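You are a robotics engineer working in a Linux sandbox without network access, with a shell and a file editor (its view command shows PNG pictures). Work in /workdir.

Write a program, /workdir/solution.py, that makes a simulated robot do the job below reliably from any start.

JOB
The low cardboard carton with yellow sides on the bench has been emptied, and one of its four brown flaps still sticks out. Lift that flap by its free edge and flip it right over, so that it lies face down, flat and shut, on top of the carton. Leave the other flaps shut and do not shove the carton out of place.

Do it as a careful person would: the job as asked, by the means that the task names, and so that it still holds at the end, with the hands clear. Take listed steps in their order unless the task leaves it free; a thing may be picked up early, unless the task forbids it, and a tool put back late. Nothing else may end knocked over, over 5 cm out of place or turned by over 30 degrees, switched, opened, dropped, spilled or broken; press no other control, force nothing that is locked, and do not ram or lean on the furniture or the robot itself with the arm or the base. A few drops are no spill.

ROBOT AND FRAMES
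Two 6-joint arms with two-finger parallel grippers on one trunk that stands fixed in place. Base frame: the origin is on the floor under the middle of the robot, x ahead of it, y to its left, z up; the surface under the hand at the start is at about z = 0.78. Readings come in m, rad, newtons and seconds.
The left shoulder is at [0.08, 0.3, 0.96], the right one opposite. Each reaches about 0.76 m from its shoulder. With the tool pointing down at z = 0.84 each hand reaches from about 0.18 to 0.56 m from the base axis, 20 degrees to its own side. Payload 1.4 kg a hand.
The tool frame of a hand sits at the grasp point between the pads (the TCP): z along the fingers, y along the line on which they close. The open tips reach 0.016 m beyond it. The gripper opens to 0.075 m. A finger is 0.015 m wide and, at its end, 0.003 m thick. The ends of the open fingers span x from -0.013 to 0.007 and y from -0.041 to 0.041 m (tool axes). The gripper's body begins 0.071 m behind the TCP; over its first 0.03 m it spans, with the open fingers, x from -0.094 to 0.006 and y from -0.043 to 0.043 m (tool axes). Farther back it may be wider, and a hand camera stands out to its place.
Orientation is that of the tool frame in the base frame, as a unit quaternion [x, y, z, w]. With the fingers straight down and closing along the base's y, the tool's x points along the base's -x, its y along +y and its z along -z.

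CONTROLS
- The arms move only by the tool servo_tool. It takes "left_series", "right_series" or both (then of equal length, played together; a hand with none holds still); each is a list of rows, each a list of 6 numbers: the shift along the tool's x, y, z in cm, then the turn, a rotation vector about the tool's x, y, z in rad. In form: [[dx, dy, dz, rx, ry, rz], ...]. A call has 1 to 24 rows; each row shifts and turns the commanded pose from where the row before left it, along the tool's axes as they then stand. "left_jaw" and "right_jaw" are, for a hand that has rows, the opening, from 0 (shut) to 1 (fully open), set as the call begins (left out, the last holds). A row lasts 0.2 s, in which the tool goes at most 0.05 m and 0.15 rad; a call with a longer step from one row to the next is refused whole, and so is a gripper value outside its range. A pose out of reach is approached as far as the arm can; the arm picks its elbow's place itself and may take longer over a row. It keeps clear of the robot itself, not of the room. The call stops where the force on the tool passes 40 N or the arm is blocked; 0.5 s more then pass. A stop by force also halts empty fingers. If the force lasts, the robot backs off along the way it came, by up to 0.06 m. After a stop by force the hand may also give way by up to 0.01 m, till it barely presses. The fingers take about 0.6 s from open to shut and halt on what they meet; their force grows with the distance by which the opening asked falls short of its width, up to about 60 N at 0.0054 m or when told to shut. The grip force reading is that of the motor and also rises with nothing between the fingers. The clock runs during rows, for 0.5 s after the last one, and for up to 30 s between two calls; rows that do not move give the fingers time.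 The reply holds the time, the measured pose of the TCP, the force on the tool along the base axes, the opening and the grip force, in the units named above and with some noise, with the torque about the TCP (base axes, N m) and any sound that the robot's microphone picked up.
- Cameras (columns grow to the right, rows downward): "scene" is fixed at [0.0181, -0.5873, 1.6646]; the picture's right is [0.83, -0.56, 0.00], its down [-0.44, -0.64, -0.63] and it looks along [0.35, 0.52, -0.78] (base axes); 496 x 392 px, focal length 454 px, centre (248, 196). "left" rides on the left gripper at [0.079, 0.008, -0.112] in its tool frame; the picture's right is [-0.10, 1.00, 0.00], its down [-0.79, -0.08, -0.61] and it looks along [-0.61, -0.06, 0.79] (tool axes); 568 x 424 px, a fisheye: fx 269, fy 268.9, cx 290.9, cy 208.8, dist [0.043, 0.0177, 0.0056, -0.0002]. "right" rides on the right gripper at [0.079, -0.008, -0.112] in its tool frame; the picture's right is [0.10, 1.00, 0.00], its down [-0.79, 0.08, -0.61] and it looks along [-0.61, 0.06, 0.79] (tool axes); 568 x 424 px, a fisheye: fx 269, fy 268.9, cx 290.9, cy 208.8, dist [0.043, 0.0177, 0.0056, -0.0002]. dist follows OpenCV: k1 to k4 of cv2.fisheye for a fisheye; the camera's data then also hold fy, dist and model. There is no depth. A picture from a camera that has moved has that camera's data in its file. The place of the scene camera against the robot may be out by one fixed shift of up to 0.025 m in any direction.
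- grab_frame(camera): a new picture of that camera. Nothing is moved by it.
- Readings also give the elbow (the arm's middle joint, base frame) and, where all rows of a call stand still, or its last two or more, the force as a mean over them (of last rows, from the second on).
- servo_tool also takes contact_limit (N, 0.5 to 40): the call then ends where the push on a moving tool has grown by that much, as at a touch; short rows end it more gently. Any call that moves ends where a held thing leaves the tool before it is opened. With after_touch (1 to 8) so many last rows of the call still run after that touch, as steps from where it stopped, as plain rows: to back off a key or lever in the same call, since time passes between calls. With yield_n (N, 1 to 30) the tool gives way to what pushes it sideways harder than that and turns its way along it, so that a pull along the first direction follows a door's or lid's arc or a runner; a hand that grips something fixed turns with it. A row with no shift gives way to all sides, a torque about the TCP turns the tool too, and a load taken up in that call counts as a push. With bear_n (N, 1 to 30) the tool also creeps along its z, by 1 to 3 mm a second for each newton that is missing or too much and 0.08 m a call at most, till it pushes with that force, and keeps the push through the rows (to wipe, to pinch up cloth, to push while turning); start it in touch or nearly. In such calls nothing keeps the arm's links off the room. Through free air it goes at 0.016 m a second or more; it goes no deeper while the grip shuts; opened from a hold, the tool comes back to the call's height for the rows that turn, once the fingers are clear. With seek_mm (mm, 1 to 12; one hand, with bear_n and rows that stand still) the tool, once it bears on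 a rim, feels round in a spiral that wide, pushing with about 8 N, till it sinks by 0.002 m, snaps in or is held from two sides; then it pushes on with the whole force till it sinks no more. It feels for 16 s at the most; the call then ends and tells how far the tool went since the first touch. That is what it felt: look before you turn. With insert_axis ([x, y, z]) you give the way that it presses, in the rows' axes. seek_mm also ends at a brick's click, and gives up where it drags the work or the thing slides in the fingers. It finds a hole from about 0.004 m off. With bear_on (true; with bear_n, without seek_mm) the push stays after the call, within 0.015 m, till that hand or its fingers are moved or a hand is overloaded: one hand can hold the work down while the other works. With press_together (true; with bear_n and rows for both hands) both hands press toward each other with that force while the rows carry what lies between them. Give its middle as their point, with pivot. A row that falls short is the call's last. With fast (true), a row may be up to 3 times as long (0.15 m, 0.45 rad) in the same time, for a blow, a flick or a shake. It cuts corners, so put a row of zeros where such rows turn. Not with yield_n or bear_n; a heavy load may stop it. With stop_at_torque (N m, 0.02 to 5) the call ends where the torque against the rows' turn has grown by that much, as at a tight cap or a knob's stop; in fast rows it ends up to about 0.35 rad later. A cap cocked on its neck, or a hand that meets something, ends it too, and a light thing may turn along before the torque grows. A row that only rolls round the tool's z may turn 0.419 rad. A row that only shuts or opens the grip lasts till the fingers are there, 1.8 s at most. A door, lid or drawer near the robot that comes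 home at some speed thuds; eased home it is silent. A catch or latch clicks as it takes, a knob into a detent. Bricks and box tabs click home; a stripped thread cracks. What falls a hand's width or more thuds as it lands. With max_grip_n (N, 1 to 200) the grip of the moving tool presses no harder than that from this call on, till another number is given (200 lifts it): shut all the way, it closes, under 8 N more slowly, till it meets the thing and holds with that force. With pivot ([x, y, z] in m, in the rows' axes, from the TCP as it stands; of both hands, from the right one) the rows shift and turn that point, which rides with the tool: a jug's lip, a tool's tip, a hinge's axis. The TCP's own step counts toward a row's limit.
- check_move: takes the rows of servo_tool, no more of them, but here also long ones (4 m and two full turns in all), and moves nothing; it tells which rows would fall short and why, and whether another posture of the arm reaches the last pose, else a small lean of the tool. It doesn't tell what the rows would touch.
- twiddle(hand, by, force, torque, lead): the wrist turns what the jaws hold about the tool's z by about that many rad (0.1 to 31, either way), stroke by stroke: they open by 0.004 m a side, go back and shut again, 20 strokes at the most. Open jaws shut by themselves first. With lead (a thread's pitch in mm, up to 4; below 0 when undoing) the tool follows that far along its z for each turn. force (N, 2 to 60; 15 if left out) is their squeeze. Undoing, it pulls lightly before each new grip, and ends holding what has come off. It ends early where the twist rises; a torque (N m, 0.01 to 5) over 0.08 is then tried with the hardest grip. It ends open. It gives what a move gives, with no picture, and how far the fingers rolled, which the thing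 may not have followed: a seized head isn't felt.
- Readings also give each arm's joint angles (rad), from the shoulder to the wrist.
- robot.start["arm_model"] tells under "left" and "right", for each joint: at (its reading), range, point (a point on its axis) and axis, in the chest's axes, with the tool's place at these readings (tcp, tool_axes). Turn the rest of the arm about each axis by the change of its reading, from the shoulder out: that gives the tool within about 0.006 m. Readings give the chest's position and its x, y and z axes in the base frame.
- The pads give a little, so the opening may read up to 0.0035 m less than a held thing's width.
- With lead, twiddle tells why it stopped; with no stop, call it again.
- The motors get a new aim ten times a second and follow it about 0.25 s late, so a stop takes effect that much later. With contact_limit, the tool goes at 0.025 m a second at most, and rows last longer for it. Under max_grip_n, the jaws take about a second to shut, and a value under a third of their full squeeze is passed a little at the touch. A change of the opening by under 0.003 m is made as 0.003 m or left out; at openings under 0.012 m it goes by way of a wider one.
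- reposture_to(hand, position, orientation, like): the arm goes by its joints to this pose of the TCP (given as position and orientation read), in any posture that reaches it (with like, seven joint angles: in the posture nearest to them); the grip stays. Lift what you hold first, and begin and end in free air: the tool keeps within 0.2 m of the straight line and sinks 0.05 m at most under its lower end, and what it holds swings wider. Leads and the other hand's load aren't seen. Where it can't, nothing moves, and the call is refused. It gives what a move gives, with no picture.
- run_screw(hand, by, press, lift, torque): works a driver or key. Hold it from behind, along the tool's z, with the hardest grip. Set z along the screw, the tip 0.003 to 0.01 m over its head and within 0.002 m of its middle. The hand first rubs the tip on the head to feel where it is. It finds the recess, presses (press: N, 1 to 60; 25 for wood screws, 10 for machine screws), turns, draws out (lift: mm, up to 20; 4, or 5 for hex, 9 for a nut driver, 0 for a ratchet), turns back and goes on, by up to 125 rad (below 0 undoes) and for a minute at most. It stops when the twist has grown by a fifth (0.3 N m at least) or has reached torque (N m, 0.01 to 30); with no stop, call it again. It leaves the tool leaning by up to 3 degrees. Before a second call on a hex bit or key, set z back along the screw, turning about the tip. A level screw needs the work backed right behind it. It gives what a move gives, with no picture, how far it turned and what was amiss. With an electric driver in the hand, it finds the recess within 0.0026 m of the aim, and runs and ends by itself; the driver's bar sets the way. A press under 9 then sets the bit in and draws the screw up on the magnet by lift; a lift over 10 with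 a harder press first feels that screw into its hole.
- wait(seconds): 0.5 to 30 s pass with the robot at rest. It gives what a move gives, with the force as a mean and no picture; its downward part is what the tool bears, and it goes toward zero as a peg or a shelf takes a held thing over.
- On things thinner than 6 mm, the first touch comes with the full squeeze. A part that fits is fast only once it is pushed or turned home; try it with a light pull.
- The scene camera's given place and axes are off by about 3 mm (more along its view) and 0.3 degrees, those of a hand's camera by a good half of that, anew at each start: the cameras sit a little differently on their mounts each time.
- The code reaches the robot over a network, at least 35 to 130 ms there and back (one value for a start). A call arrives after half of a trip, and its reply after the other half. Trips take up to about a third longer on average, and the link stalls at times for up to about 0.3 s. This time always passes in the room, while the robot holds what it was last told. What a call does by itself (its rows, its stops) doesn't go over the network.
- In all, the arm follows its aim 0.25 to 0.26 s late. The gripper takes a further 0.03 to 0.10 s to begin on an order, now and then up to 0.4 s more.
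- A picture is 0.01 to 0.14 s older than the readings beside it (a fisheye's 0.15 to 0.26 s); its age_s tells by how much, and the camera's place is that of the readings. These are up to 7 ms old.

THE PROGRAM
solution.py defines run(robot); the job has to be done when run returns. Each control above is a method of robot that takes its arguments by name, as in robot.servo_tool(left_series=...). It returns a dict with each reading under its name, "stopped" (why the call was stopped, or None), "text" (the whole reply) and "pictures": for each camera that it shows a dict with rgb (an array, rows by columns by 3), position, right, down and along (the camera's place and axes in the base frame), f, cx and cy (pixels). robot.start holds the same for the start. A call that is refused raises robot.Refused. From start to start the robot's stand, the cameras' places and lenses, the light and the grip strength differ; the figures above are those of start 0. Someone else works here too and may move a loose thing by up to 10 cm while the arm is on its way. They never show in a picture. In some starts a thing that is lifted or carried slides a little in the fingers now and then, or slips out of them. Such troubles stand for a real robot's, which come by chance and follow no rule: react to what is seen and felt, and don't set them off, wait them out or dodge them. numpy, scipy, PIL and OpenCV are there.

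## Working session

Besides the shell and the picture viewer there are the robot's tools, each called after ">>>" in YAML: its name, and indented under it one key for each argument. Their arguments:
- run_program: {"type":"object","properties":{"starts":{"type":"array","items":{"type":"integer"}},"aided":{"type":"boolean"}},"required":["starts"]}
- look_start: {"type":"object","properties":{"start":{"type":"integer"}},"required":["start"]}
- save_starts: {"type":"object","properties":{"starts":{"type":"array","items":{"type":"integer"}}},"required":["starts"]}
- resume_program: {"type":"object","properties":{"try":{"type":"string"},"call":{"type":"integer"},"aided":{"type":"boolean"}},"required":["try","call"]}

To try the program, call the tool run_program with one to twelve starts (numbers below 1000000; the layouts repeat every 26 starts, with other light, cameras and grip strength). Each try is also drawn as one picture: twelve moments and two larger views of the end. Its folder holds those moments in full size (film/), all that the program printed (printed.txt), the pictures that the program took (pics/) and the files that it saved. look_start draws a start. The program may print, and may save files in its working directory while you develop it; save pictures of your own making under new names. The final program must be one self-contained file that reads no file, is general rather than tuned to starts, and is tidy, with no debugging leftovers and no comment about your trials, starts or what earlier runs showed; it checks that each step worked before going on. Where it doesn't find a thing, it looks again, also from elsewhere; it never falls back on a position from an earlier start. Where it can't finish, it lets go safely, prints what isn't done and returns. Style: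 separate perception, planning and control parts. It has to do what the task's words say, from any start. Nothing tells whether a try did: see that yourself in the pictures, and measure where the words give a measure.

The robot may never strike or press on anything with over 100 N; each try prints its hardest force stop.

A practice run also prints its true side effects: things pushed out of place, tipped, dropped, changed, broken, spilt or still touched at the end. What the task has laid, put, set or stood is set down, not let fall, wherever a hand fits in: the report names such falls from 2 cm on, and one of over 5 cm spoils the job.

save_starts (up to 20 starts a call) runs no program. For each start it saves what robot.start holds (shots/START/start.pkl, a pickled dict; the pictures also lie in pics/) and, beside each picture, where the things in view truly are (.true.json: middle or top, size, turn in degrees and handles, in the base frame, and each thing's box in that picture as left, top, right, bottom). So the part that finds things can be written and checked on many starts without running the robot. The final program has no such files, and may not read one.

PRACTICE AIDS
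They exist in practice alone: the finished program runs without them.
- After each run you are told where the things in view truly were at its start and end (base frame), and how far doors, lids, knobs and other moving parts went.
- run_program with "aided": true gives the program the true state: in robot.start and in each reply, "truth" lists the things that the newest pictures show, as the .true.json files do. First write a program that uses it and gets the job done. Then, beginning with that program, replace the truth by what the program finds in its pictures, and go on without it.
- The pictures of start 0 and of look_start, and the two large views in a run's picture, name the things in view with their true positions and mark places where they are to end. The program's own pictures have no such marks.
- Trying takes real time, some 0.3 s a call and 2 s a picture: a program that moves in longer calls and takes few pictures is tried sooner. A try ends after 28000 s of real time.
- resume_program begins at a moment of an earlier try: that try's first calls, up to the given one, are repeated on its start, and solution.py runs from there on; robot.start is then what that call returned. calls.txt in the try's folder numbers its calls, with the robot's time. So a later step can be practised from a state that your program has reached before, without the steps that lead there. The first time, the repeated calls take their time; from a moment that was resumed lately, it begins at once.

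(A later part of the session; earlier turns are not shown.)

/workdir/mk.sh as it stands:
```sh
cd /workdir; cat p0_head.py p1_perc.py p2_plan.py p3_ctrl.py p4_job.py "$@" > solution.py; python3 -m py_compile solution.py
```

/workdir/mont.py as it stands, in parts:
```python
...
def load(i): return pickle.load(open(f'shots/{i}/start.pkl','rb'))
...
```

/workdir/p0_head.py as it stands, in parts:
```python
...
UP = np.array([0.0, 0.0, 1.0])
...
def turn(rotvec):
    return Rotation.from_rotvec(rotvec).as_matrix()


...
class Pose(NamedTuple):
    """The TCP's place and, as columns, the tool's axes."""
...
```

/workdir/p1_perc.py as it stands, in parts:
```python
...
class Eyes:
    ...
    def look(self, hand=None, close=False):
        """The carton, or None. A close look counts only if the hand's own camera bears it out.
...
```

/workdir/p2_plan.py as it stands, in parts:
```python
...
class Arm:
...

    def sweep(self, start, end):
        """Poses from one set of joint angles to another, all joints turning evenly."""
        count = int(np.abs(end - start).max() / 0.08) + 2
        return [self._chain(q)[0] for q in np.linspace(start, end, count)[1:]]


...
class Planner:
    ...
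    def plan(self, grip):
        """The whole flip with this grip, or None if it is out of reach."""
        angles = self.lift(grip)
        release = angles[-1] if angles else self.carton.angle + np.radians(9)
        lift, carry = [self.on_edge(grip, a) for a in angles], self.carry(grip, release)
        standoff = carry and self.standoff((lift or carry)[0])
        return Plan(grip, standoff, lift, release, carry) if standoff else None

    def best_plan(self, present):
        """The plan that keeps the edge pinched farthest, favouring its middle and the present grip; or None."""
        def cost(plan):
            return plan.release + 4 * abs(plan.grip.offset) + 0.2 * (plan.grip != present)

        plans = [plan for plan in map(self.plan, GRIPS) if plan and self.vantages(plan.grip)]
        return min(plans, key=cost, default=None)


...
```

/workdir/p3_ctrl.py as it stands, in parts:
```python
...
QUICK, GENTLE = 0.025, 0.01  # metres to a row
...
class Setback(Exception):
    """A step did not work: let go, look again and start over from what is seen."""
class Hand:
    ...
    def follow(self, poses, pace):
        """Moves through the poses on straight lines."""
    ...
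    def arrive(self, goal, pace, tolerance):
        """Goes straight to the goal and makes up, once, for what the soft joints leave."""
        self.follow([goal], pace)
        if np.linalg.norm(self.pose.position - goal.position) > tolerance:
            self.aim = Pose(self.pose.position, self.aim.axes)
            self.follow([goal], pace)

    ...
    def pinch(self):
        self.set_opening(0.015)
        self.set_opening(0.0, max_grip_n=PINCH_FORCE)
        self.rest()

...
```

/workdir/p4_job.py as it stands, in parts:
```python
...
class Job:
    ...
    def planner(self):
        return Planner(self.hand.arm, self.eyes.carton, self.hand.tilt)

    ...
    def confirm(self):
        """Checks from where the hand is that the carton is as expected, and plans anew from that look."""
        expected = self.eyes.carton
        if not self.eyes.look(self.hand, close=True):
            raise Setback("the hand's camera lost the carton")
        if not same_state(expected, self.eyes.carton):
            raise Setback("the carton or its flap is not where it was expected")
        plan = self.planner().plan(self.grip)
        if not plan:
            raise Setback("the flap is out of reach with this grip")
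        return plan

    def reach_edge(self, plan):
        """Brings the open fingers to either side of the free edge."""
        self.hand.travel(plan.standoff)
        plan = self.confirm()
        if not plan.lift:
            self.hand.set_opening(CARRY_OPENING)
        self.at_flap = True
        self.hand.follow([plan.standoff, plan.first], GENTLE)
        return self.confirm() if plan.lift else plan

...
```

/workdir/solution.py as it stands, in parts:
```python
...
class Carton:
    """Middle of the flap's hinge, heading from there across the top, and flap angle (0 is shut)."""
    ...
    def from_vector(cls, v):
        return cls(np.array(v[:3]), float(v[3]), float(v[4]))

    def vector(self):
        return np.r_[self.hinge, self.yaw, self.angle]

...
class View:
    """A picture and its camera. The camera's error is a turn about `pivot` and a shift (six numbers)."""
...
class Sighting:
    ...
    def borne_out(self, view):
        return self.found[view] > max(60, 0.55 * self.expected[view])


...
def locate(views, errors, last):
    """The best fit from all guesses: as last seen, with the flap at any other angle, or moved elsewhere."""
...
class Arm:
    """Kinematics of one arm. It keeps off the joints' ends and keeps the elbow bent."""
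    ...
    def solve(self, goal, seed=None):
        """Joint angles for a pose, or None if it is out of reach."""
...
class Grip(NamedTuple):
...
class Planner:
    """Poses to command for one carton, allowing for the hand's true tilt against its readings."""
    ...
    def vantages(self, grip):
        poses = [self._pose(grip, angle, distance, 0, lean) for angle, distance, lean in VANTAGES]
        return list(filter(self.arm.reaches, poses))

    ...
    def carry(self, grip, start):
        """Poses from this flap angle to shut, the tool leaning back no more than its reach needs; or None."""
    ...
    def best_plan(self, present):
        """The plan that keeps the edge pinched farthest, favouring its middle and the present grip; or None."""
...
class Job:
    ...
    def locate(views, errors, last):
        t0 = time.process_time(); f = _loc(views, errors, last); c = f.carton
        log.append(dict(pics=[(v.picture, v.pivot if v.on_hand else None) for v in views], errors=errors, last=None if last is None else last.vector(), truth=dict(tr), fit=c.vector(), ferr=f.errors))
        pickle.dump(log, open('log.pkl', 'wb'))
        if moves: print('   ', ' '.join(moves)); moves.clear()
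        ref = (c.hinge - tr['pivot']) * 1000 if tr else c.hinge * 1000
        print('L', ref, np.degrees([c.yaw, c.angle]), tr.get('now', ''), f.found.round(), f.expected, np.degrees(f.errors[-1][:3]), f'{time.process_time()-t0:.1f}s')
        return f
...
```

>>> run_program:
  starts: [7,3,0,5]
  aided: true

```text
start 7: the program ran to its end; ended at 52 s after 36 calls; force stops 0; side effects: none; picture: runs/012_start7/film.png
truly, at the start (base frame, m): right carton flap middle [0.523, -0.14, 0.935], turned to 150.3 degrees (shut 0.0, open 150.0); lipo battery middle [0.436, 0.269, 0.804], turned 78.0 degrees; balance socket middle [0.397, 0.314, 0.784], turned 150.0 degrees; battery lead middle [0.444, 0.329, 0.793]; battery strap middle [0.338, -0.254, 0.781], its own corners [[0.381, -0.273, 0.781], [0.306, -0.221, 0.781], [0.296, -0.233, 0.779], [0.371, -0.285, 0.781]], 100% lying open; battery plug middle [0.449, 0.351, 0.786], turned 21.0 degrees; balance lead middle [0.404, 0.389, 0.784]; tape measure middle [0.411, -0.31, 0.795], turned -170.0 degrees; balance plug middle [0.357, 0.412, 0.785], turned 166.0 degrees; cutting mat middle [0.531, 0.328, 0.781], turned 180.0 degrees; silver hex driver middle [0.462, -0.215, 0.79], turned -14.0 degrees; receiver lead middle [0.364, -0.148, 0.782]; rubber bung middle [0.479, -0.268, 0.784], turned -180.0 degrees; flux tub lid middle [0.39, 0.488, 0.802], turned 180.0 degrees; tape roll middle [0.455, 0.471, 0.788], turned -180.0 degrees; flux tub middle [0.39, 0.488, 0.792], turned -180.0 degrees
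truly, at the end (base frame, m): right carton flap middle [0.644, -0.137, 0.909], turned to -0.0 degrees (shut 0.0, open 150.0); lipo battery middle [0.436, 0.269, 0.804], turned 78.0 degrees; balance socket middle [0.397, 0.314, 0.784], turned 150.0 degrees; battery lead middle [0.444, 0.329, 0.793]; battery plug middle [0.449, 0.351, 0.786], turned 21.0 degrees; balance lead middle [0.404, 0.389, 0.784]; balance plug middle [0.357, 0.412, 0.785], turned 166.0 degrees; cutting mat middle [0.531, 0.328, 0.781], turned 180.0 degrees; flux tub lid middle [0.39, 0.488, 0.802], turned 180.0 degrees; tape roll middle [0.455, 0.471, 0.788], turned -180.0 degrees; flux tub middle [0.39, 0.488, 0.792], turned -180.0 degrees; antistatic bag middle [0.431, 0.09, 0.786], turned 180.0 degrees; abrasive paper middle [0.544, 0.11, 0.782], its own corners [[0.555, 0.052, 0.782], [0.579, 0.156, 0.782], [0.533, 0.167, 0.782], [0.509, 0.063, 0.782]], 100% lying open; antistatic bag middle [0.46, 0.047, 0.788], turned 180.0 degrees; screw bag middle [0.558, 0.54, 0.796], turned -180.0 degrees; front carton flap middle [0.714, -0.071, 0.904], turned to -0.0 degrees (shut 0.0, open 150.0)
truly, parts that move: right carton flap turns from 0 (shut) to 150 (open) degrees: 150.3 at the start, -0 to 150.3 on the way, -0 at the end; front carton flap turns from 0 (shut) to 150 (open) degrees: -0 at the start, -0 to -0 on the way, -0 at the end; rear carton flap turns from 0 (shut) to 150 (open) degrees: -0 at the start, -0 to -0 on the way, -0 at the end; left carton flap turns from 0 (shut) to 150 (open) degrees: -0 at the start, -0 to -0 on the way, -0 at the end
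L [-5.3  8.3  6. ] [  0.1 148.5] 150.3 [267.] [283.] [-0.1  0.2 -0. ] 0.2s
plan Grip(roll=1, offset=0) 14 107 0.7s
    150@[0 0 0] 150@[0 0 0] 150@[0 0 0]
L [-11.9   4.    5.5] [  0.1 148.6] 150.3 [259. 200.] [283. 215.] [-1.   3.7 -0.1] 1.3s
plan Grip(roll=1, offset=0) 15 104 0.7s
    150@[0 0 0]
L [-14.    4.7   8.8] [  0.1 148.7] 150.3 [272. 206.] [283. 237.] [-1.8  3.5  0.2] 1.3s
    150@[0 0 0]
L [-13.5   4.6   6.4] [  0.1 148.9] 150.3 [269. 190.] [283. 237.] [-1.3  3.9  0.5] 1.3s
    150@[0 0 0] 150@[0 0 0] 148@[0 0 0] 146@[0 0 0] 104@[1 4 0] 104@[3 4 0]
L [-7.9  3.7  7.7] [ -1.1 104.4] 104.4 [242. 236.] [308. 257.] [-0.5  3.4 -0.3] 1.3s
    38@[3 4 0] -0@[3 4 0] -0@[3 4 0] -0@[3 4 0] -0@[3 4 0] -0@[3 4 0] -0@[3 4 0] -0@[3 4 0]
L [-11.8   6.1   7.1] [-1.  -0.1] -0.0 [225. 176.] [229. 181.] [-0.9  3.6  0.1] 1.3s
Done: the flap lies shut (seen at -0.1 degrees).

start 3: the program ran to its end; ended at 53 s after 36 calls; force stops 0; side effects: none; picture: runs/012_start3/film.png
truly, at the start (base frame, m): right carton flap middle [0.423, -0.14, 0.935], turned to 150.3 degrees (shut 0.0, open 150.0); receiver aerial middle [0.329, -0.537, 0.906], turned -180.0 degrees; case lid middle [0.363, -0.547, 0.894], turned to -0.0 degrees (shut 0.0, open 105.0); dipole aerial middle [0.336, -0.621, 0.908], turned 180.0 degrees; lipo battery middle [0.336, 0.269, 0.804], turned 78.0 degrees; battery lead middle [0.344, 0.329, 0.793]; balance socket middle [0.297, 0.314, 0.784], turned 150.0 degrees; battery plug middle [0.349, 0.351, 0.786], turned 21.0 degrees; balance lead middle [0.304, 0.389, 0.784]; grey carrying case middle [0.372, -0.55, 0.824], turned 164.0 degrees; balance plug middle [0.257, 0.412, 0.785], turned 166.0 degrees; cutting mat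 middle [0.431, 0.328, 0.781], turned 180.0 degrees; tape measure middle [0.311, -0.31, 0.795], turned -170.0 degrees; flux tub lid middle [0.29, 0.488, 0.802], turned 180.0 degrees; tape roll middle [0.355, 0.471, 0.788], turned -180.0 degrees; flux tub middle [0.29, 0.488, 0.792], turned -180.0 degrees
truly, at the end (base frame, m): right carton flap middle [0.536, -0.137, 0.909], turned to -0.0 degrees (shut 0.0, open 150.0); lipo battery middle [0.336, 0.269, 0.804], turned 78.0 degrees; battery lead middle [0.344, 0.329, 0.793]; balance socket middle [0.297, 0.314, 0.784], turned 150.0 degrees; battery plug middle [0.349, 0.351, 0.786], turned 21.0 degrees; balance lead middle [0.304, 0.389, 0.784]; balance plug middle [0.257, 0.412, 0.785], turned 166.0 degrees; cutting mat middle [0.431, 0.328, 0.781], turned 180.0 degrees; flux tub lid middle [0.29, 0.488, 0.802], turned 180.0 degrees; tape roll middle [0.355, 0.471, 0.788], turned -180.0 degrees; flux tub middle [0.29, 0.488, 0.792], turned -180.0 degrees; front carton flap middle [0.606, -0.071, 0.904], turned to -0.0 degrees (shut 0.0, open 150.0); rear carton flap middle [0.603, -0.205, 0.904], turned to -0.0 degrees (shut 0.0, open 150.0); antistatic bag middle [0.331, 0.09, 0.786], turned 180.0 degrees; three-way socket wrench middle [0.339, -0.134, 0.788], turned 112.0 degrees; servo lead middle [0.373, -0.147, 0.782]
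truly, parts that move: right carton flap turns from 0 (shut) to 150 (open) degrees: 150.3 at the start, -0 to 150.3 on the way, -0 at the end; case lid turns from 0 (shut) to 105 (open) degrees: -0 at the start, -0 to -0 on the way, -0 at the end; rear carton flap turns from 0 (shut) to 150 (open) degrees: -0 at the start, -0 to -0 on the way, -0 at the end; front carton flap turns from 0 (shut) to 150 (open) degrees: -0 at the start, -0 to -0 on the way, -0 at the end; left carton flap turns from 0 (shut) to 150 (open) degrees: -0 at the start, -0 to -0 on the way, -0 at the end
L [-9.1 -8.6  4.7] [ -0.1 148. ] 150.3 [146.] [148.] [ 0.1 -0.  -0. ] 0.2s
plan Grip(roll=1, offset=0) 17 98 0.4s
    150@[0 0 0] 150@[0 0 0] 150@[0 0 0]
L [-6.7 -4.8  5.3] [ -0.1 148.3] 150.3 [146. 173.] [148. 188.] [-2.   1.8 -2.1] 1.3s
plan Grip(roll=1, offset=0) 17 98 0.5s
    150@[0 0 0]
L [-5.9 -0.6 10.2] [ -0.2 149.4] 150.3 [146. 215.] [148. 252.] [-2.2  1.1 -1.7] 1.2s
    150@[0 0 0]
L [-5.4  0.1  8.7] [ -0.2 149. ] 150.3 [143. 194.] [148. 238.] [-1.8  1.5 -1.5] 1.3s
    150@[0 0 0] 150@[0 0 0] 147@[0 0 0] 145@[0 0 0] 99@[-3  5  7] 97@[-6  5  0]
L [-0.3 -3.9  5.7] [-1.1 98.2] 97.1 [159. 213.] [180. 256.] [-2.5  1.4 -1.1] 1.3s
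    30@[-6  5  0] -0@[-6  5  0] -0@[-6  5  0] -0@[-6  5  0] -0@[-6  5  0] -0@[-6  5  0] -0@[-6  5  0] -0@[-6  5  0]
L [-6.1 -3.3  4.2] [-1.2 -0. ] -0.0 [ 89. 183.] [ 93. 192.] [-2.   1.8 -1.8] 1.3s
Done: the flap lies shut (seen at -0.0 degrees).

start 0: the program ran to its end; ended at 52 s after 35 calls; force stops 0; side effects: none; picture: runs/012_start0/film.png
truly, at the start (base frame, m): right carton flap middle [0.423, -0.14, 0.935], turned to 150.3 degrees (shut 0.0, open 150.0); receiver aerial middle [0.329, -0.537, 0.906], turned -180.0 degrees; case lid middle [0.363, -0.547, 0.894], turned to -0.0 degrees (shut 0.0, open 105.0); dipole aerial middle [0.336, -0.621, 0.908], turned 180.0 degrees; lipo battery middle [0.336, 0.269, 0.804], turned 78.0 degrees; battery lead middle [0.344, 0.329, 0.793]; balance socket middle [0.297, 0.314, 0.784], turned 150.0 degrees; battery plug middle [0.349, 0.351, 0.786], turned 21.0 degrees; balance lead middle [0.304, 0.389, 0.784]; grey carrying case middle [0.372, -0.55, 0.824], turned 164.0 degrees; balance plug middle [0.257, 0.412, 0.785], turned 166.0 degrees; cutting mat middle [0.431, 0.328, 0.781], turned 180.0 degrees; flux tub lid middle [0.29, 0.488, 0.802], turned 180.0 degrees; tape measure middle [0.311, -0.31, 0.795], turned -170.0 degrees; tape roll middle [0.355, 0.471, 0.788], turned -180.0 degrees; flux tub middle [0.29, 0.488, 0.792], turned -180.0 degrees
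truly, at the end (base frame, m): right carton flap middle [0.541, -0.139, 0.909], turned to -0.0 degrees (shut 0.0, open 150.0); lipo battery middle [0.336, 0.269, 0.804], turned 78.0 degrees; battery lead middle [0.344, 0.329, 0.793]; balance socket middle [0.297, 0.314, 0.784], turned 150.0 degrees; battery plug middle [0.349, 0.351, 0.786], turned 21.0 degrees; balance lead middle [0.304, 0.389, 0.784]; balance plug middle [0.257, 0.412, 0.785], turned 166.0 degrees; cutting mat middle [0.431, 0.328, 0.781], turned 180.0 degrees; flux tub lid middle [0.29, 0.488, 0.802], turned 180.0 degrees; tape roll middle [0.355, 0.471, 0.788], turned -180.0 degrees; flux tub middle [0.29, 0.488, 0.792], turned -180.0 degrees; antistatic bag middle [0.331, 0.09, 0.786], turned 180.0 degrees; front carton flap middle [0.61, -0.072, 0.904], turned to -0.0 degrees (shut 0.0, open 150.0); rear carton flap middle [0.609, -0.206, 0.904], turned to -0.0 degrees (shut 0.0, open 150.0); three-way socket wrench middle [0.339, -0.134, 0.788], turned 112.0 degrees; servo lead middle [0.373, -0.147, 0.782]
truly, parts that move: right carton flap turns from 0 (shut) to 150 (open) degrees: 150.3 at the start, -0 to 150.3 on the way, -0 at the end; case lid turns from 0 (shut) to 105 (open) degrees: -0 at the start, -0 to -0 on the way, -0 at the end; rear carton flap turns from 0 (shut) to 150 (open) degrees: -0 at the start, -0 to -0 on the way, -0 at the end; front carton flap turns from 0 (shut) to 150 (open) degrees: -0 at the start, -0 to -0 on the way, -0 at the end; left carton flap turns from 0 (shut) to 150 (open) degrees: -0 at the start, -0 to -0 on the way, -0 at the end
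L [ 5.  -7.6  6. ] [  0.4 148.9] 150.3 [203.] [282.] [-0.   0.1 -0. ] 0.2s
plan Grip(roll=1, offset=0) 16 101 0.5s
    150@[0 0 0] 150@[0 0 0] 150@[0 0 0]
L [ 8.3 -4.5 -3. ] [  0.1 148.7] 150.3 [225. 182.] [282. 196.] [ 1.2 -2.4 -2.6] 1.3s
plan Grip(roll=1, offset=0) 16 101 0.5s
    150@[0 0 0]
L [ 8.4 -2.6  0.8] [  0.2 149. ] 150.3 [261. 211.] [282. 242.] [ 1.8 -2.6 -2.3] 1.3s
    150@[0 0 0]
L [ 8.6 -2.5  0.2] [  0.1 149. ] 150.3 [247. 198.] [282. 234.] [ 1.7 -2.6 -2.1] 1.3s
    150@[0 0 0] 147@[0 0 0] 145@[0 0 0] 101@[-1  2  1] 101@[-1  2  0]
L [10.5 -5.5  0.5] [ -0.4 101. ] 101.0 [235. 236.] [300. 258.] [-0.7 -2.8 -2.5] 1.3s
    36@[-1  2  0] -0@[-1  2  0] -0@[-1  2  0] -0@[-1  2  0] -0@[-1  2  0] -0@[-1  2  0] -0@[-1  2  0] -0@[-1  2  0]
L [ 8.8 -4.5 -2.4] [-0.2 -0.3] -0.0 [193. 190.] [229. 195.] [ 1.4 -2.4 -2.6] 1.4s
Done: the flap lies shut (seen at -0.3 degrees).

start 5: the program ran to its end; ended at 52 s after 35 calls; force stops 0; side effects: none; picture: runs/012_start5/film.png
truly, at the start (base frame, m): right carton flap middle [0.473, -0.14, 0.935], turned to 150.3 degrees (shut 0.0, open 150.0); lipo battery middle [0.386, 0.269, 0.804], turned 78.0 degrees; battery lead middle [0.394, 0.329, 0.793]; tape measure middle [0.361, -0.31, 0.795], turned -170.0 degrees; battery plug middle [0.399, 0.351, 0.786], turned 21.0 degrees; balance socket middle [0.347, 0.314, 0.784], turned 150.0 degrees; battery strap middle [0.288, -0.254, 0.781], its own corners [[0.331, -0.273, 0.781], [0.256, -0.221, 0.781], [0.246, -0.233, 0.779], [0.321, -0.285, 0.781]], 100% lying open; cutting mat middle [0.481, 0.328, 0.781], turned 180.0 degrees; balance lead middle [0.354, 0.389, 0.784]; silver hex driver middle [0.412, -0.215, 0.79], turned -14.0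 degrees; rubber bung middle [0.429, -0.268, 0.784], turned -180.0 degrees; balance plug middle [0.307, 0.412, 0.785], turned 166.0 degrees; short ruler middle [0.453, -0.316, 0.781], turned -166.0 degrees; receiver lead middle [0.314, -0.148, 0.782]; tape roll middle [0.405, 0.471, 0.788], turned -180.0 degrees; three-way socket wrench middle [0.389, -0.134, 0.788], turned 112.0 degrees
truly, at the end (base frame, m): right carton flap middle [0.584, -0.138, 0.909], turned to -0.0 degrees (shut 0.0, open 150.0); lipo battery middle [0.386, 0.269, 0.804], turned 78.0 degrees; battery lead middle [0.394, 0.329, 0.793]; battery plug middle [0.399, 0.351, 0.786], turned 21.0 degrees; balance socket middle [0.347, 0.314, 0.784], turned 150.0 degrees; cutting mat middle [0.481, 0.328, 0.781], turned 180.0 degrees; balance lead middle [0.354, 0.389, 0.784]; balance plug middle [0.307, 0.412, 0.785], turned 166.0 degrees; tape roll middle [0.405, 0.471, 0.788], turned -180.0 degrees; flux tub lid middle [0.34, 0.488, 0.802], turned 180.0 degrees; flux tub middle [0.34, 0.488, 0.792], turned -180.0 degrees; antistatic bag middle [0.381, 0.09, 0.786], turned 180.0 degrees; abrasive paper middle [0.494, 0.11, 0.782], its own corners [[0.505, 0.052, 0.782], [0.529, 0.156, 0.782], [0.483, 0.167, 0.782], [0.459, 0.063, 0.782]], 100% lying open; antistatic bag middle [0.41, 0.047, 0.788], turned 180.0 degrees; screw bag middle [0.508, 0.54, 0.796], turned -180.0 degrees; small zip bag middle [0.651, 0.405, 0.782], its own corners [[0.635, 0.343, 0.782], [0.71, 0.429, 0.782], [0.666, 0.467, 0.782], [0.591, 0.381, 0.782]], 100% lying open
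truly, parts that move: right carton flap turns from 0 (shut) to 150 (open) degrees: 150.3 at the start, -0 to 150.3 on the way, -0 at the end; rear carton flap turns from 0 (shut) to 150 (open) degrees: -0 at the start, -0 to -0 on the way, -0 at the end; front carton flap turns from 0 (shut) to 150 (open) degrees: -0 at the start, -0 to -0 on the way, -0 at the end; left carton flap turns from 0 (shut) to 150 (open) degrees: -0 at the start, -0 to -0 on the way, -0 at the end
L [5.  4.7 4. ] [  0.2 148.6] 150.3 [230.] [262.] [-0.1  0.2 -0. ] 0.2s
plan Grip(roll=1, offset=0) 15 104 0.6s
    150@[0 0 0] 150@[0 0 0] 150@[0 0 0]
L [-9.6 -2.8  6.6] [  0.1 148.6] 150.3 [214. 212.] [262. 230.] [-6.5  4.5  5.5] 1.3s
plan Grip(roll=1, offset=-0.04) 17 98 0.5s
    150@[0 0 0]
L [-11.5  -3.    7.3] [  0.2 148.7] 150.3 [253. 192.] [262. 207.] [-7.7  4.5  4.4] 1.3s
    150@[0 0 0]
L [-11.3  -5.6   9.5] [  0.1 149. ] 150.3 [242. 181.] [262. 201.] [-7.9  4.5  4.1] 1.3s
    150@[0 0 0] 150@[0 0 0] 148@[0 0 0] 99@[-5  3  4] 99@[-7  3  0]
L [-6.5 -5.5  5.1] [-1.1 98.7] 98.8 [144. 205.] [296. 222.] [-1.9  4.   6.6] 1.3s
    26@[-7  3  0] -0@[-7  3  0] -0@[-7  3  0] -0@[-7  3  0] -0@[-7  3  0] -0@[-7  3  0] -0@[-7  3  0] -0@[-7  3  0]
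L [-10.1  -1.7   8.8] [-0.9 -0.1] -0.0 [175. 149.] [214. 150.] [-6.3  4.3  5.1] 1.3s
Done: the flap lies shut (seen at -0.1 degrees).
```

```bash
cd /workdir && cat > fault2.py <<'EOF'


def PRELUDE(robot):
    state = dict(lifts=0)
    _lift = Job.lift
    def lift(s, plan):
        state['lifts'] += 1
        if state['lifts'] == 1:
            s.hand.arrive(plan.first, GENTLE, 0.005); s.hand.pinch()
            far = s.eyes.carton.hinge[0] > 0.55
            by, yaw = (np.array([-0.05, 0.08, 0]), 0.15) if far else (np.array([0.06, -0.06, 0]), -0.1)
            s.hand.follow([Pose(s.hand.aim.position + by, turn(yaw * UP) @ s.hand.aim.axes)], GENTLE)
            raise Setback('FAULT dragged')
        return _lift(s, plan)
    Job.lift = lift
EOF
sh mk.sh dev_shim.py fault2.py && echo ok
```

```text
ok
```

>>> run_program:
  starts: [10,8]
  aided: true

```text
start 10: the program ran to its end; ended at 86 s after 55 calls; force stops 0; side effects: none; picture: runs/013_start10/film.png
truly, at the start (base frame, m): right carton flap middle [0.523, -0.14, 0.935], turned to 150.3 degrees (shut 0.0, open 150.0); lipo battery middle [0.436, 0.269, 0.804], turned 78.0 degrees; balance socket middle [0.397, 0.314, 0.784], turned 150.0 degrees; battery lead middle [0.444, 0.329, 0.793]; battery strap middle [0.338, -0.254, 0.781], its own corners [[0.381, -0.273, 0.781], [0.306, -0.221, 0.781], [0.296, -0.233, 0.779], [0.371, -0.285, 0.781]], 100% lying open; battery plug middle [0.449, 0.351, 0.786], turned 21.0 degrees; balance lead middle [0.404, 0.389, 0.784]; tape measure middle [0.411, -0.31, 0.795], turned -170.0 degrees; balance plug middle [0.357, 0.412, 0.785], turned 166.0 degrees; cutting mat middle [0.531, 0.328, 0.781], turned 180.0 degrees;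 silver hex driver middle [0.462, -0.215, 0.79], turned -14.0 degrees; receiver lead middle [0.364, -0.148, 0.782]; rubber bung middle [0.479, -0.268, 0.784], turned -180.0 degrees; flux tub lid middle [0.39, 0.488, 0.802], turned 180.0 degrees; tape roll middle [0.455, 0.471, 0.788], turned -180.0 degrees; flux tub middle [0.39, 0.488, 0.792], turned -180.0 degrees
truly, at the end (base frame, m): right carton flap middle [0.61, -0.107, 0.909], turned to -0.0 degrees (shut 0.0, open 150.0); lipo battery middle [0.436, 0.269, 0.804], turned 78.0 degrees; balance socket middle [0.397, 0.314, 0.784], turned 150.0 degrees; battery lead middle [0.444, 0.329, 0.793]; battery plug middle [0.449, 0.351, 0.786], turned 21.0 degrees; balance lead middle [0.404, 0.389, 0.784]; balance plug middle [0.357, 0.412, 0.785], turned 166.0 degrees; cutting mat middle [0.531, 0.328, 0.781], turned -180.0 degrees; flux tub lid middle [0.39, 0.488, 0.802], turned -180.0 degrees; tape roll middle [0.455, 0.471, 0.788], turned -180.0 degrees; flux tub middle [0.39, 0.488, 0.792], turned -180.0 degrees; antistatic bag middle [0.431, 0.09, 0.786], turned 180.0 degrees; abrasive paper middle [0.544, 0.11, 0.782], its own corners [[0.555, 0.052, 0.782], [0.579, 0.156, 0.782], [0.533, 0.167, 0.782], [0.509, 0.063, 0.782]], 100% lying open; antistatic bag middle [0.46, 0.047, 0.788], turned 180.0 degrees; rear carton flap middle [0.674, -0.178, 0.904], turned to -0.0 degrees (shut 0.0, open 150.0); front carton flap middle [0.683, -0.045, 0.904], turned to -0.0 degrees (shut 0.0, open 150.0)
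truly, parts that move: right carton flap turns from 0 (shut) to 150 (open) degrees: 150.3 at the start, -0 to 150.3 on the way, -0 at the end; rear carton flap turns from 0 (shut) to 150 (open) degrees: -0 at the start, -0 to -0 on the way, -0 at the end; front carton flap turns from 0 (shut) to 150 (open) degrees: -0 at the start, -0 to -0 on the way, -0 at the end; left carton flap turns from 0 (shut) to 150 (open) degrees: -0 at the start, -0 to -0 on the way, -0 at the end
L [10.3  4.6  4.1] [  0.2 148.5] 150.3 [204.] [211.] [-0.1 -0.2  0. ] 0.2s
plan Grip(roll=1, offset=0) 13 110 0.8s
    150@[0 0 0] 150@[0 0 0] 150@[0 0 0]
L [-5.3 -7.4  2.8] [  0.2 148.2] 150.3 [203. 177.] [211. 196.] [-1.2  1.8 -2.5] 1.3s
plan Grip(roll=1, offset=0) 14 107 0.8s
    150@[0 0 0]
L [-4.8 -4.1  5. ] [  0.2 149. ] 150.3 [203. 224.] [210. 241.] [-0.8  1.7 -2.2] 1.2s
    150@[0 0 0]
L [-4.5 -4.6  4.7] [  0.2 149. ] 150.3 [198. 204.] [209. 236.] [-0.7  1.8 -1.9] 1.4s
Setback: FAULT dragged.
    150@[0 0 0] 150@[0 0 0] 147@[0 0 0] 149@[-28  46  12] 150@[-29  34   1] 150@[-29  34   1] 150@[-29  34   1] 150@[-29  34   1]
L [-3.9 -3.8  0.6] [ -2.7 147.8] 149.5 [203. 178.] [210. 184.] [-0.4  2.  -2.1] 1.4s
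plan Grip(roll=1, offset=0) 15 104 0.7s
    150@[-29  34   1]
L [-2.9 -0.5  8.4] [ -2.6 149. ] 149.5 [202. 221.] [209. 247.] [-1.2  0.6 -1.7] 1.3s
    150@[-29  34   1]
L [-3.3 -2.5  6.1] [ -2.6 148.3] 149.5 [201. 212.] [209. 238.] [-0.9  1.1 -1.7] 1.4s
    150@[-29  34   1] 148@[-29  34   1] 146@[-28  34   2] 104@[-30  37   2] 104@[-31  37   0]
L [-3.2 -8.1  1.9] [ -3.5 104.4] 104.5 [177. 231.] [202. 256.] [-2.3  1.5 -1.9] 1.4s
    39@[-31  37   0] -0@[-31  37   0] -0@[-31  37   0] -0@[-31  37   0] -0@[-31  37   0] -0@[-31  37   0] -0@[-31  37   0] -0@[-31  37   0]
L [-5.8 -3.   1.1] [-3.5 -0.1] -0.0 [135. 177.] [143. 185.] [-1.3  1.9 -2. ] 1.3s
Done: the flap lies shut (seen at -0.1 degrees).

start 8: the program ran to its end; ended at 87 s after 55 calls; force stops 0; side effects: parts carton was pushed out of place; picture: runs/013_start8/film.png
truly, at the start (base frame, m): right carton flap middle [0.473, -0.14, 0.935], turned to 150.3 degrees (shut 0.0, open 150.0); lipo battery middle [0.386, 0.269, 0.804], turned 78.0 degrees; battery lead middle [0.394, 0.329, 0.793]; tape measure middle [0.361, -0.31, 0.795], turned -170.0 degrees; battery plug middle [0.399, 0.351, 0.786], turned 21.0 degrees; balance socket middle [0.347, 0.314, 0.784], turned 150.0 degrees; battery strap middle [0.288, -0.254, 0.781], its own corners [[0.331, -0.273, 0.781], [0.256, -0.221, 0.781], [0.246, -0.233, 0.779], [0.321, -0.285, 0.781]], 100% lying open; cutting mat middle [0.481, 0.328, 0.781], turned 180.0 degrees; balance lead middle [0.354, 0.389, 0.784]; silver hex driver middle [0.412, -0.215, 0.79], turned -14.0 degrees; rubber bung middle [0.429, -0.268, 0.784], turned -180.0 degrees; balance plug middle [0.307, 0.412, 0.785], turned 166.0 degrees; short ruler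 middle [0.453, -0.316, 0.781], turned -166.0 degrees; receiver lead middle [0.314, -0.148, 0.782]; tape roll middle [0.405, 0.471, 0.788], turned -180.0 degrees; three-way socket wrench middle [0.389, -0.134, 0.788], turned 112.0 degrees
truly, at the end (base frame, m): right carton flap middle [0.646, -0.192, 0.909], turned to -0.0 degrees (shut 0.0, open 150.0); lipo battery middle [0.386, 0.269, 0.804], turned 78.0 degrees; battery lead middle [0.394, 0.329, 0.793]; battery plug middle [0.399, 0.351, 0.786], turned 21.0 degrees; balance socket middle [0.347, 0.314, 0.784], turned 150.0 degrees; cutting mat middle [0.481, 0.328, 0.781], turned 180.0 degrees; balance lead middle [0.354, 0.389, 0.784]; balance plug middle [0.307, 0.412, 0.785], turned 166.0 degrees; tape roll middle [0.405, 0.471, 0.788], turned -180.0 degrees; flux tub lid middle [0.34, 0.488, 0.802], turned 180.0 degrees; flux tub middle [0.34, 0.488, 0.792], turned -180.0 degrees; antistatic bag middle [0.381, 0.09, 0.786], turned 180.0 degrees; abrasive paper middle [0.494, 0.11, 0.782], its own corners [[0.505, 0.052, 0.782], [0.529, 0.156, 0.782], [0.483, 0.167, 0.782], [0.459, 0.063, 0.782]], 100% lying open; antistatic bag middle [0.41, 0.047, 0.788], turned 180.0 degrees; screw bag middle [0.508, 0.54, 0.796], turned -180.0 degrees; small zip bag middle [0.651, 0.405, 0.782], its own corners [[0.635, 0.343, 0.782], [0.71, 0.429, 0.782], [0.666, 0.467, 0.782], [0.591, 0.381, 0.782]], 100% lying open
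truly, parts that move: right carton flap turns from 0 (shut) to 150 (open) degrees: 150.3 at the start, -0 to 150.3 on the way, -0 at the end; front carton flap turns from 0 (shut) to 150 (open) degrees: -0 at the start, -0 to -0 on the way, -0 at the end; rear carton flap turns from 0 (shut) to 150 (open) degrees: -0 at the start, -0 to -0 on the way, -0 at the end; left carton flap turns from 0 (shut) to 150 (open) degrees: -0 at the start, -0 to -0 on the way, -0 at the end
L [ 6.2 -3.4  3.4] [ -0.1 148.6] 150.3 [235.] [278.] [-0.   0.1  0. ] 0.2s
plan Grip(roll=1, offset=0) 15 104 0.7s
    150@[0 0 0] 150@[0 0 0] 150@[0 0 0]
L [-3.7 -3.4  2.4] [ -0.1 148.7] 150.3 [197. 178.] [278. 194.] [ 0.2  0.6 -2.5] 1.4s
plan Grip(roll=1, offset=0) 16 101 0.7s
    150@[0 0 0]
L [-1.  -2.4  6. ] [ -0.1 149.3] 150.3 [265. 206.] [278. 243.] [ 0.4  0.  -2.2] 1.3s
    150@[0 0 0]
L [ 1.2 -1.2  5.7] [ -0.1 149.6] 150.3 [258. 197.] [278. 238.] [ 0.6 -0.1 -1.8] 1.4s
Setback: FAULT dragged.
    150@[0 0 0] 148@[0 0 0] 145@[0 0 0] 146@[ 55 -51   0] 146@[ 55 -51   0] 146@[ 55 -51   0] 146@[ 55 -51   0] 146@[ 55 -51   0]
L [-2.4 -2.6  1.8] [ -2.6 144. ] 145.7 [234. 296.] [279. 315.] [ 0.3  0.5 -2.4] 1.4s
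plan Grip(roll=1, offset=0) 14 105 0.8s
    146@[ 55 -51   0]
L [ 1.7 -2.   4.4] [ -2.7 145.7] 145.7 [252. 205.] [279. 245.] [ 1.1  0.1 -2. ] 1.4s
    146@[ 55 -51   0]
L [ 1.1 -2.1  3.7] [ -2.7 145.7] 145.7 [253. 190.] [279. 245.] [ 1.2  0.2 -1.9] 1.4s
    146@[ 55 -51   0] 146@[ 55 -51   0] 146@[ 55 -51   0] 106@[ 54 -49   0] 106@[ 54 -49   0]
L [-2.6 -2.3  2.7] [ -3.  106.1] 106.2 [188. 237.] [310. 258.] [-0.4  0.7 -2.5] 1.4s
    41@[ 54 -49   0] -0@[ 54 -49   0] -0@[ 54 -49   0] -0@[ 54 -49   0] -0@[ 54 -49   0] -0@[ 54 -49   0] -0@[ 54 -49   0] -0@[ 54 -49   0]
L [-3.9 -0.8  1. ] [-3.  -0.1] -0.0 [165. 182.] [230. 185.] [ 0.8  0.9 -2.3] 1.4s
Done: the flap lies shut (seen at -0.1 degrees).
```

```bash
cd /workdir && sh mk.sh && cat > t_mc.py <<'EOF'
import pickle, collections, numpy as np
from multiprocessing import Pool
from solution import *
def one(a):
    s, hx, seed = a
    rng = np.random.default_rng(seed)
    st = pickle.load(open(f'shots/{s}/start.pkl', 'rb')); arm = Arm(st, 'right')
    c = Carton(np.array([hx, -.14, .906]) + rng.normal(0, .01, 3), rng.normal(0, .005), np.radians(148.7))
    first = Planner(arm, c, np.zeros(3)).best_plan(None)
    tilt = np.radians(rng.normal(0, 3.5, 3))
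    pl = Planner(arm, c, tilt); p = pl.best_plan(first.grip)
    return hx, tuple(first.grip), (tuple(p.grip), len(p.lift) > 8, len(pl.vantages(p.grip))) if p else None
if __name__ == '__main__':
    with Pool(4) as P: r = P.map(one, [(s, hx, i) for s, hx in [(0, .479), (2, .529), (1, .579)] for i in range(60)])
    for k, v in sorted(collections.Counter(r).items(), key=str): print(k, v)
EOF
OMP_NUM_THREADS=1 OPENBLAS_NUM_THREADS=1 python3 t_mc.py
cat > t_stale.py <<'EOF'
import pickle, glob, numpy as np
from solution import *
rng = np.random.default_rng(0); bad = n = 0
for f in sorted(glob.glob('runs/01[23]*/log.pkl')):
    log = pickle.load(open(f, 'rb'))
    for k in (1, 2, len(log) - 1):
        e = log[k]; views = [View(p, piv) for p, piv in e['pics']]
        for _ in range(2):
            a = rng.uniform(0, 6.3); last = e['fit'] + [.1 * np.cos(a), .1 * np.sin(a), 0, rng.normal(0, .2), 0]
            fit = locate(views, [np.zeros(6), np.zeros(6)], Carton.from_vector(last))
            d = fit.carton.vector() - e['fit']; n += 1
            if np.abs(d[:3]).max() > .005 or abs(d[4]) > .04 or not fit.borne_out(1):
                bad += 1; print(f, k, (d * [1e3, 1e3, 1e3, 57, 57]).round(1), fit.borne_out(1))
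print(bad, 'of', n)
EOF
OMP_NUM_THREADS=1 python3 t_stale.py
```

```text
(0.479, (-1, 0), ((-1, 0), True, 4)) 1
(0.479, (1, 0), ((-1, 0), True, 4)) 16
(0.479, (1, 0), ((1, -0.04), True, 2)) 1
(0.479, (1, 0), ((1, 0), True, 1)) 8
(0.479, (1, 0), ((1, 0), True, 2)) 24
(0.479, (1, 0), ((1, 0), True, 3)) 8
(0.479, (1, 0), ((1, 0), True, 4)) 2
(0.529, (1, 0), ((-1, 0), True, 4)) 1
(0.529, (1, 0), ((1, 0), True, 1)) 2
(0.529, (1, 0), ((1, 0), True, 2)) 14
(0.529, (1, 0), ((1, 0), True, 3)) 14
(0.529, (1, 0), ((1, 0), True, 4)) 29
(0.579, (1, 0), ((1, 0), True, 3)) 5
(0.579, (1, 0), ((1, 0), True, 4)) 55
0 of 36
```

```bash
cd /workdir && cat > t_q.py <<'EOF'
import pickle, numpy as np
from solution import *
np.set_printoptions(precision=2, suppress=True, linewidth=200)
for s, hx in [(0, .479), (2, .529), (1, .579)]:
    arm = Arm(pickle.load(open(f'shots/{s}/start.pkl', 'rb')), 'right')
    if s == 0: print('low', arm.low, 'high', arm.high)
    print(hx, 'home', arm.home)
    pl = Planner(arm, Carton(np.array([hx, -.14, .906]), 0, np.radians(149)), np.zeros(3))
    for r in (1, -1):
        p = pl.plan(Grip(r, 0)); v = pl.vantages(p.grip)
        print('  roll', r, len(v), len(p.lift), 'vant', arm.solve(v[0]), 'stand', arm.solve(p.standoff), 'end', arm.solve(p.carry[-1]))
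EOF
python3 t_q.py
```

```text
low [-2.5  -1.46  0.6  -1.46  0.11 -1.98] high [2.94 1.98 2.97 1.46 3.03 1.98]
0.479 home [-0.63  0.02  1.59  1.53  1.58 -0.63]
  roll 1 2 17 vant [ 0.53 -0.3   1.78  0.96  1.94  1.97] stand [ 0.77 -0.65  2.7   0.1   2.25  1.96] end [0.26 0.56 1.44 0.54 1.72 1.79]
  roll -1 4 16 vant [ 0.8  -0.07  1.57  1.03  2.11 -0.94] stand [ 0.99 -0.26  2.32  0.39  2.34 -0.86] end [ 0.44  0.7   1.22  0.66  1.82 -1.2 ]
0.529 home [ 0.01  0.14  2.07  0.94  1.58 -0.01]
  roll 1 4 15 vant [ 0.44 -0.15  1.66  0.89  1.88  1.89] stand [ 0.56 -0.41  2.47  0.19  2.03  1.91] end [0.24 0.78 1.09 0.68 1.7  1.76]
  roll -1 4 14 vant [ 0.69  0.05  1.46  0.97  2.04 -1.04] stand [ 0.84 -0.15  2.26  0.25  2.24 -1.01] end [ 0.4   0.95  0.78  0.84  1.8  -1.24]
0.579 home [ 0.01  0.14  2.07  0.93  1.58 -0.01]
  roll 1 4 14 vant [0.37 0.02 1.52 0.86 1.83 1.84] stand [ 0.46 -0.22  2.35  0.09  1.95  1.84] end [0.22 0.97 0.77 0.72 1.71 1.74]
  roll -1 3 13 vant [ 0.6   0.2   1.3   0.96  1.98 -1.12] stand [ 0.72 -0.02  2.15  0.17  2.15 -1.12] end [ 0.38  0.99  0.81  0.57  1.84 -1.3 ]
```

```bash
cd /workdir && python3 - <<'EOF'
def sub(f, a, b):
    s = open(f).read()
    assert s.count(a) == 1, (f, a, s.count(a))
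    open(f, 'w').write(s.replace(a, b))
sub('p2_plan.py', '''    def sweep(self, start, end):''', '''    def slack(self, pose):
        """How far the most cramped joint is from its end, at a pose within reach."""
        q = self.solve(pose)
        return np.minimum(q - self.low, self.high - q).min()

    def sweep(self, start, end):''')
sub('p2_plan.py', '''        """The plan that keeps the edge pinched farthest, favouring its middle and the present grip; or None."""
        def cost(plan):
            return plan.release + 4 * abs(plan.grip.offset) + 0.2 * (plan.grip != present)
''', '''        """The plan that keeps the edge pinched farthest, or None.

        The edge's middle, a posture with room to adjust and the present grip are favoured.
        """
        def cost(plan):
            cramp = max(0, 0.25 - self.arm.slack(plan.standoff))
            return plan.release + 4 * abs(plan.grip.offset) + cramp + 0.2 * (plan.grip != present)
''')
sub('p4_job.py', '''        """Checks from where the hand is that the carton is as expected, and plans anew from that look."""''',
 '''        """Checks from where the hand is that the carton and its flap are as expected."""''')
sub('p4_job.py', '''        plan = self.planner().plan(self.grip)
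        if not plan:
            raise Setback("the flap is out of reach with this grip")
        return plan
''', '''
    def refine(self, plan):
        """The plan laid out anew from a look from where the hand is, if it still works the same way."""
        self.confirm()
        refined = self.planner().plan(self.grip)
        return refined if refined and bool(refined.lift) == bool(plan.lift) else plan
''')
sub('p4_job.py', "        plan = self.confirm()\n", "        plan = self.refine(plan)\n")
sub('p4_job.py', "return self.confirm() if plan.lift else plan", "return self.refine(plan) if plan.lift else plan")
EOF
sh mk.sh && OMP_NUM_THREADS=1 OPENBLAS_NUM_THREADS=1 python3 t_mc.py; sh mk.sh dev_shim.py
```

```text
(0.479, (-1, 0), ((-1, 0), True, 3)) 2
(0.479, (-1, 0), ((-1, 0), True, 4)) 58
(0.529, (-1, 0), ((-1, 0), True, 3)) 8
(0.529, (-1, 0), ((-1, 0), True, 4)) 52
(0.579, (-1, 0), ((-1, 0), True, 3)) 44
(0.579, (-1, 0), ((-1, 0), True, 4)) 9
(0.579, (1, 0), ((1, 0), True, 3)) 1
(0.579, (1, 0), ((1, 0), True, 4)) 6
```

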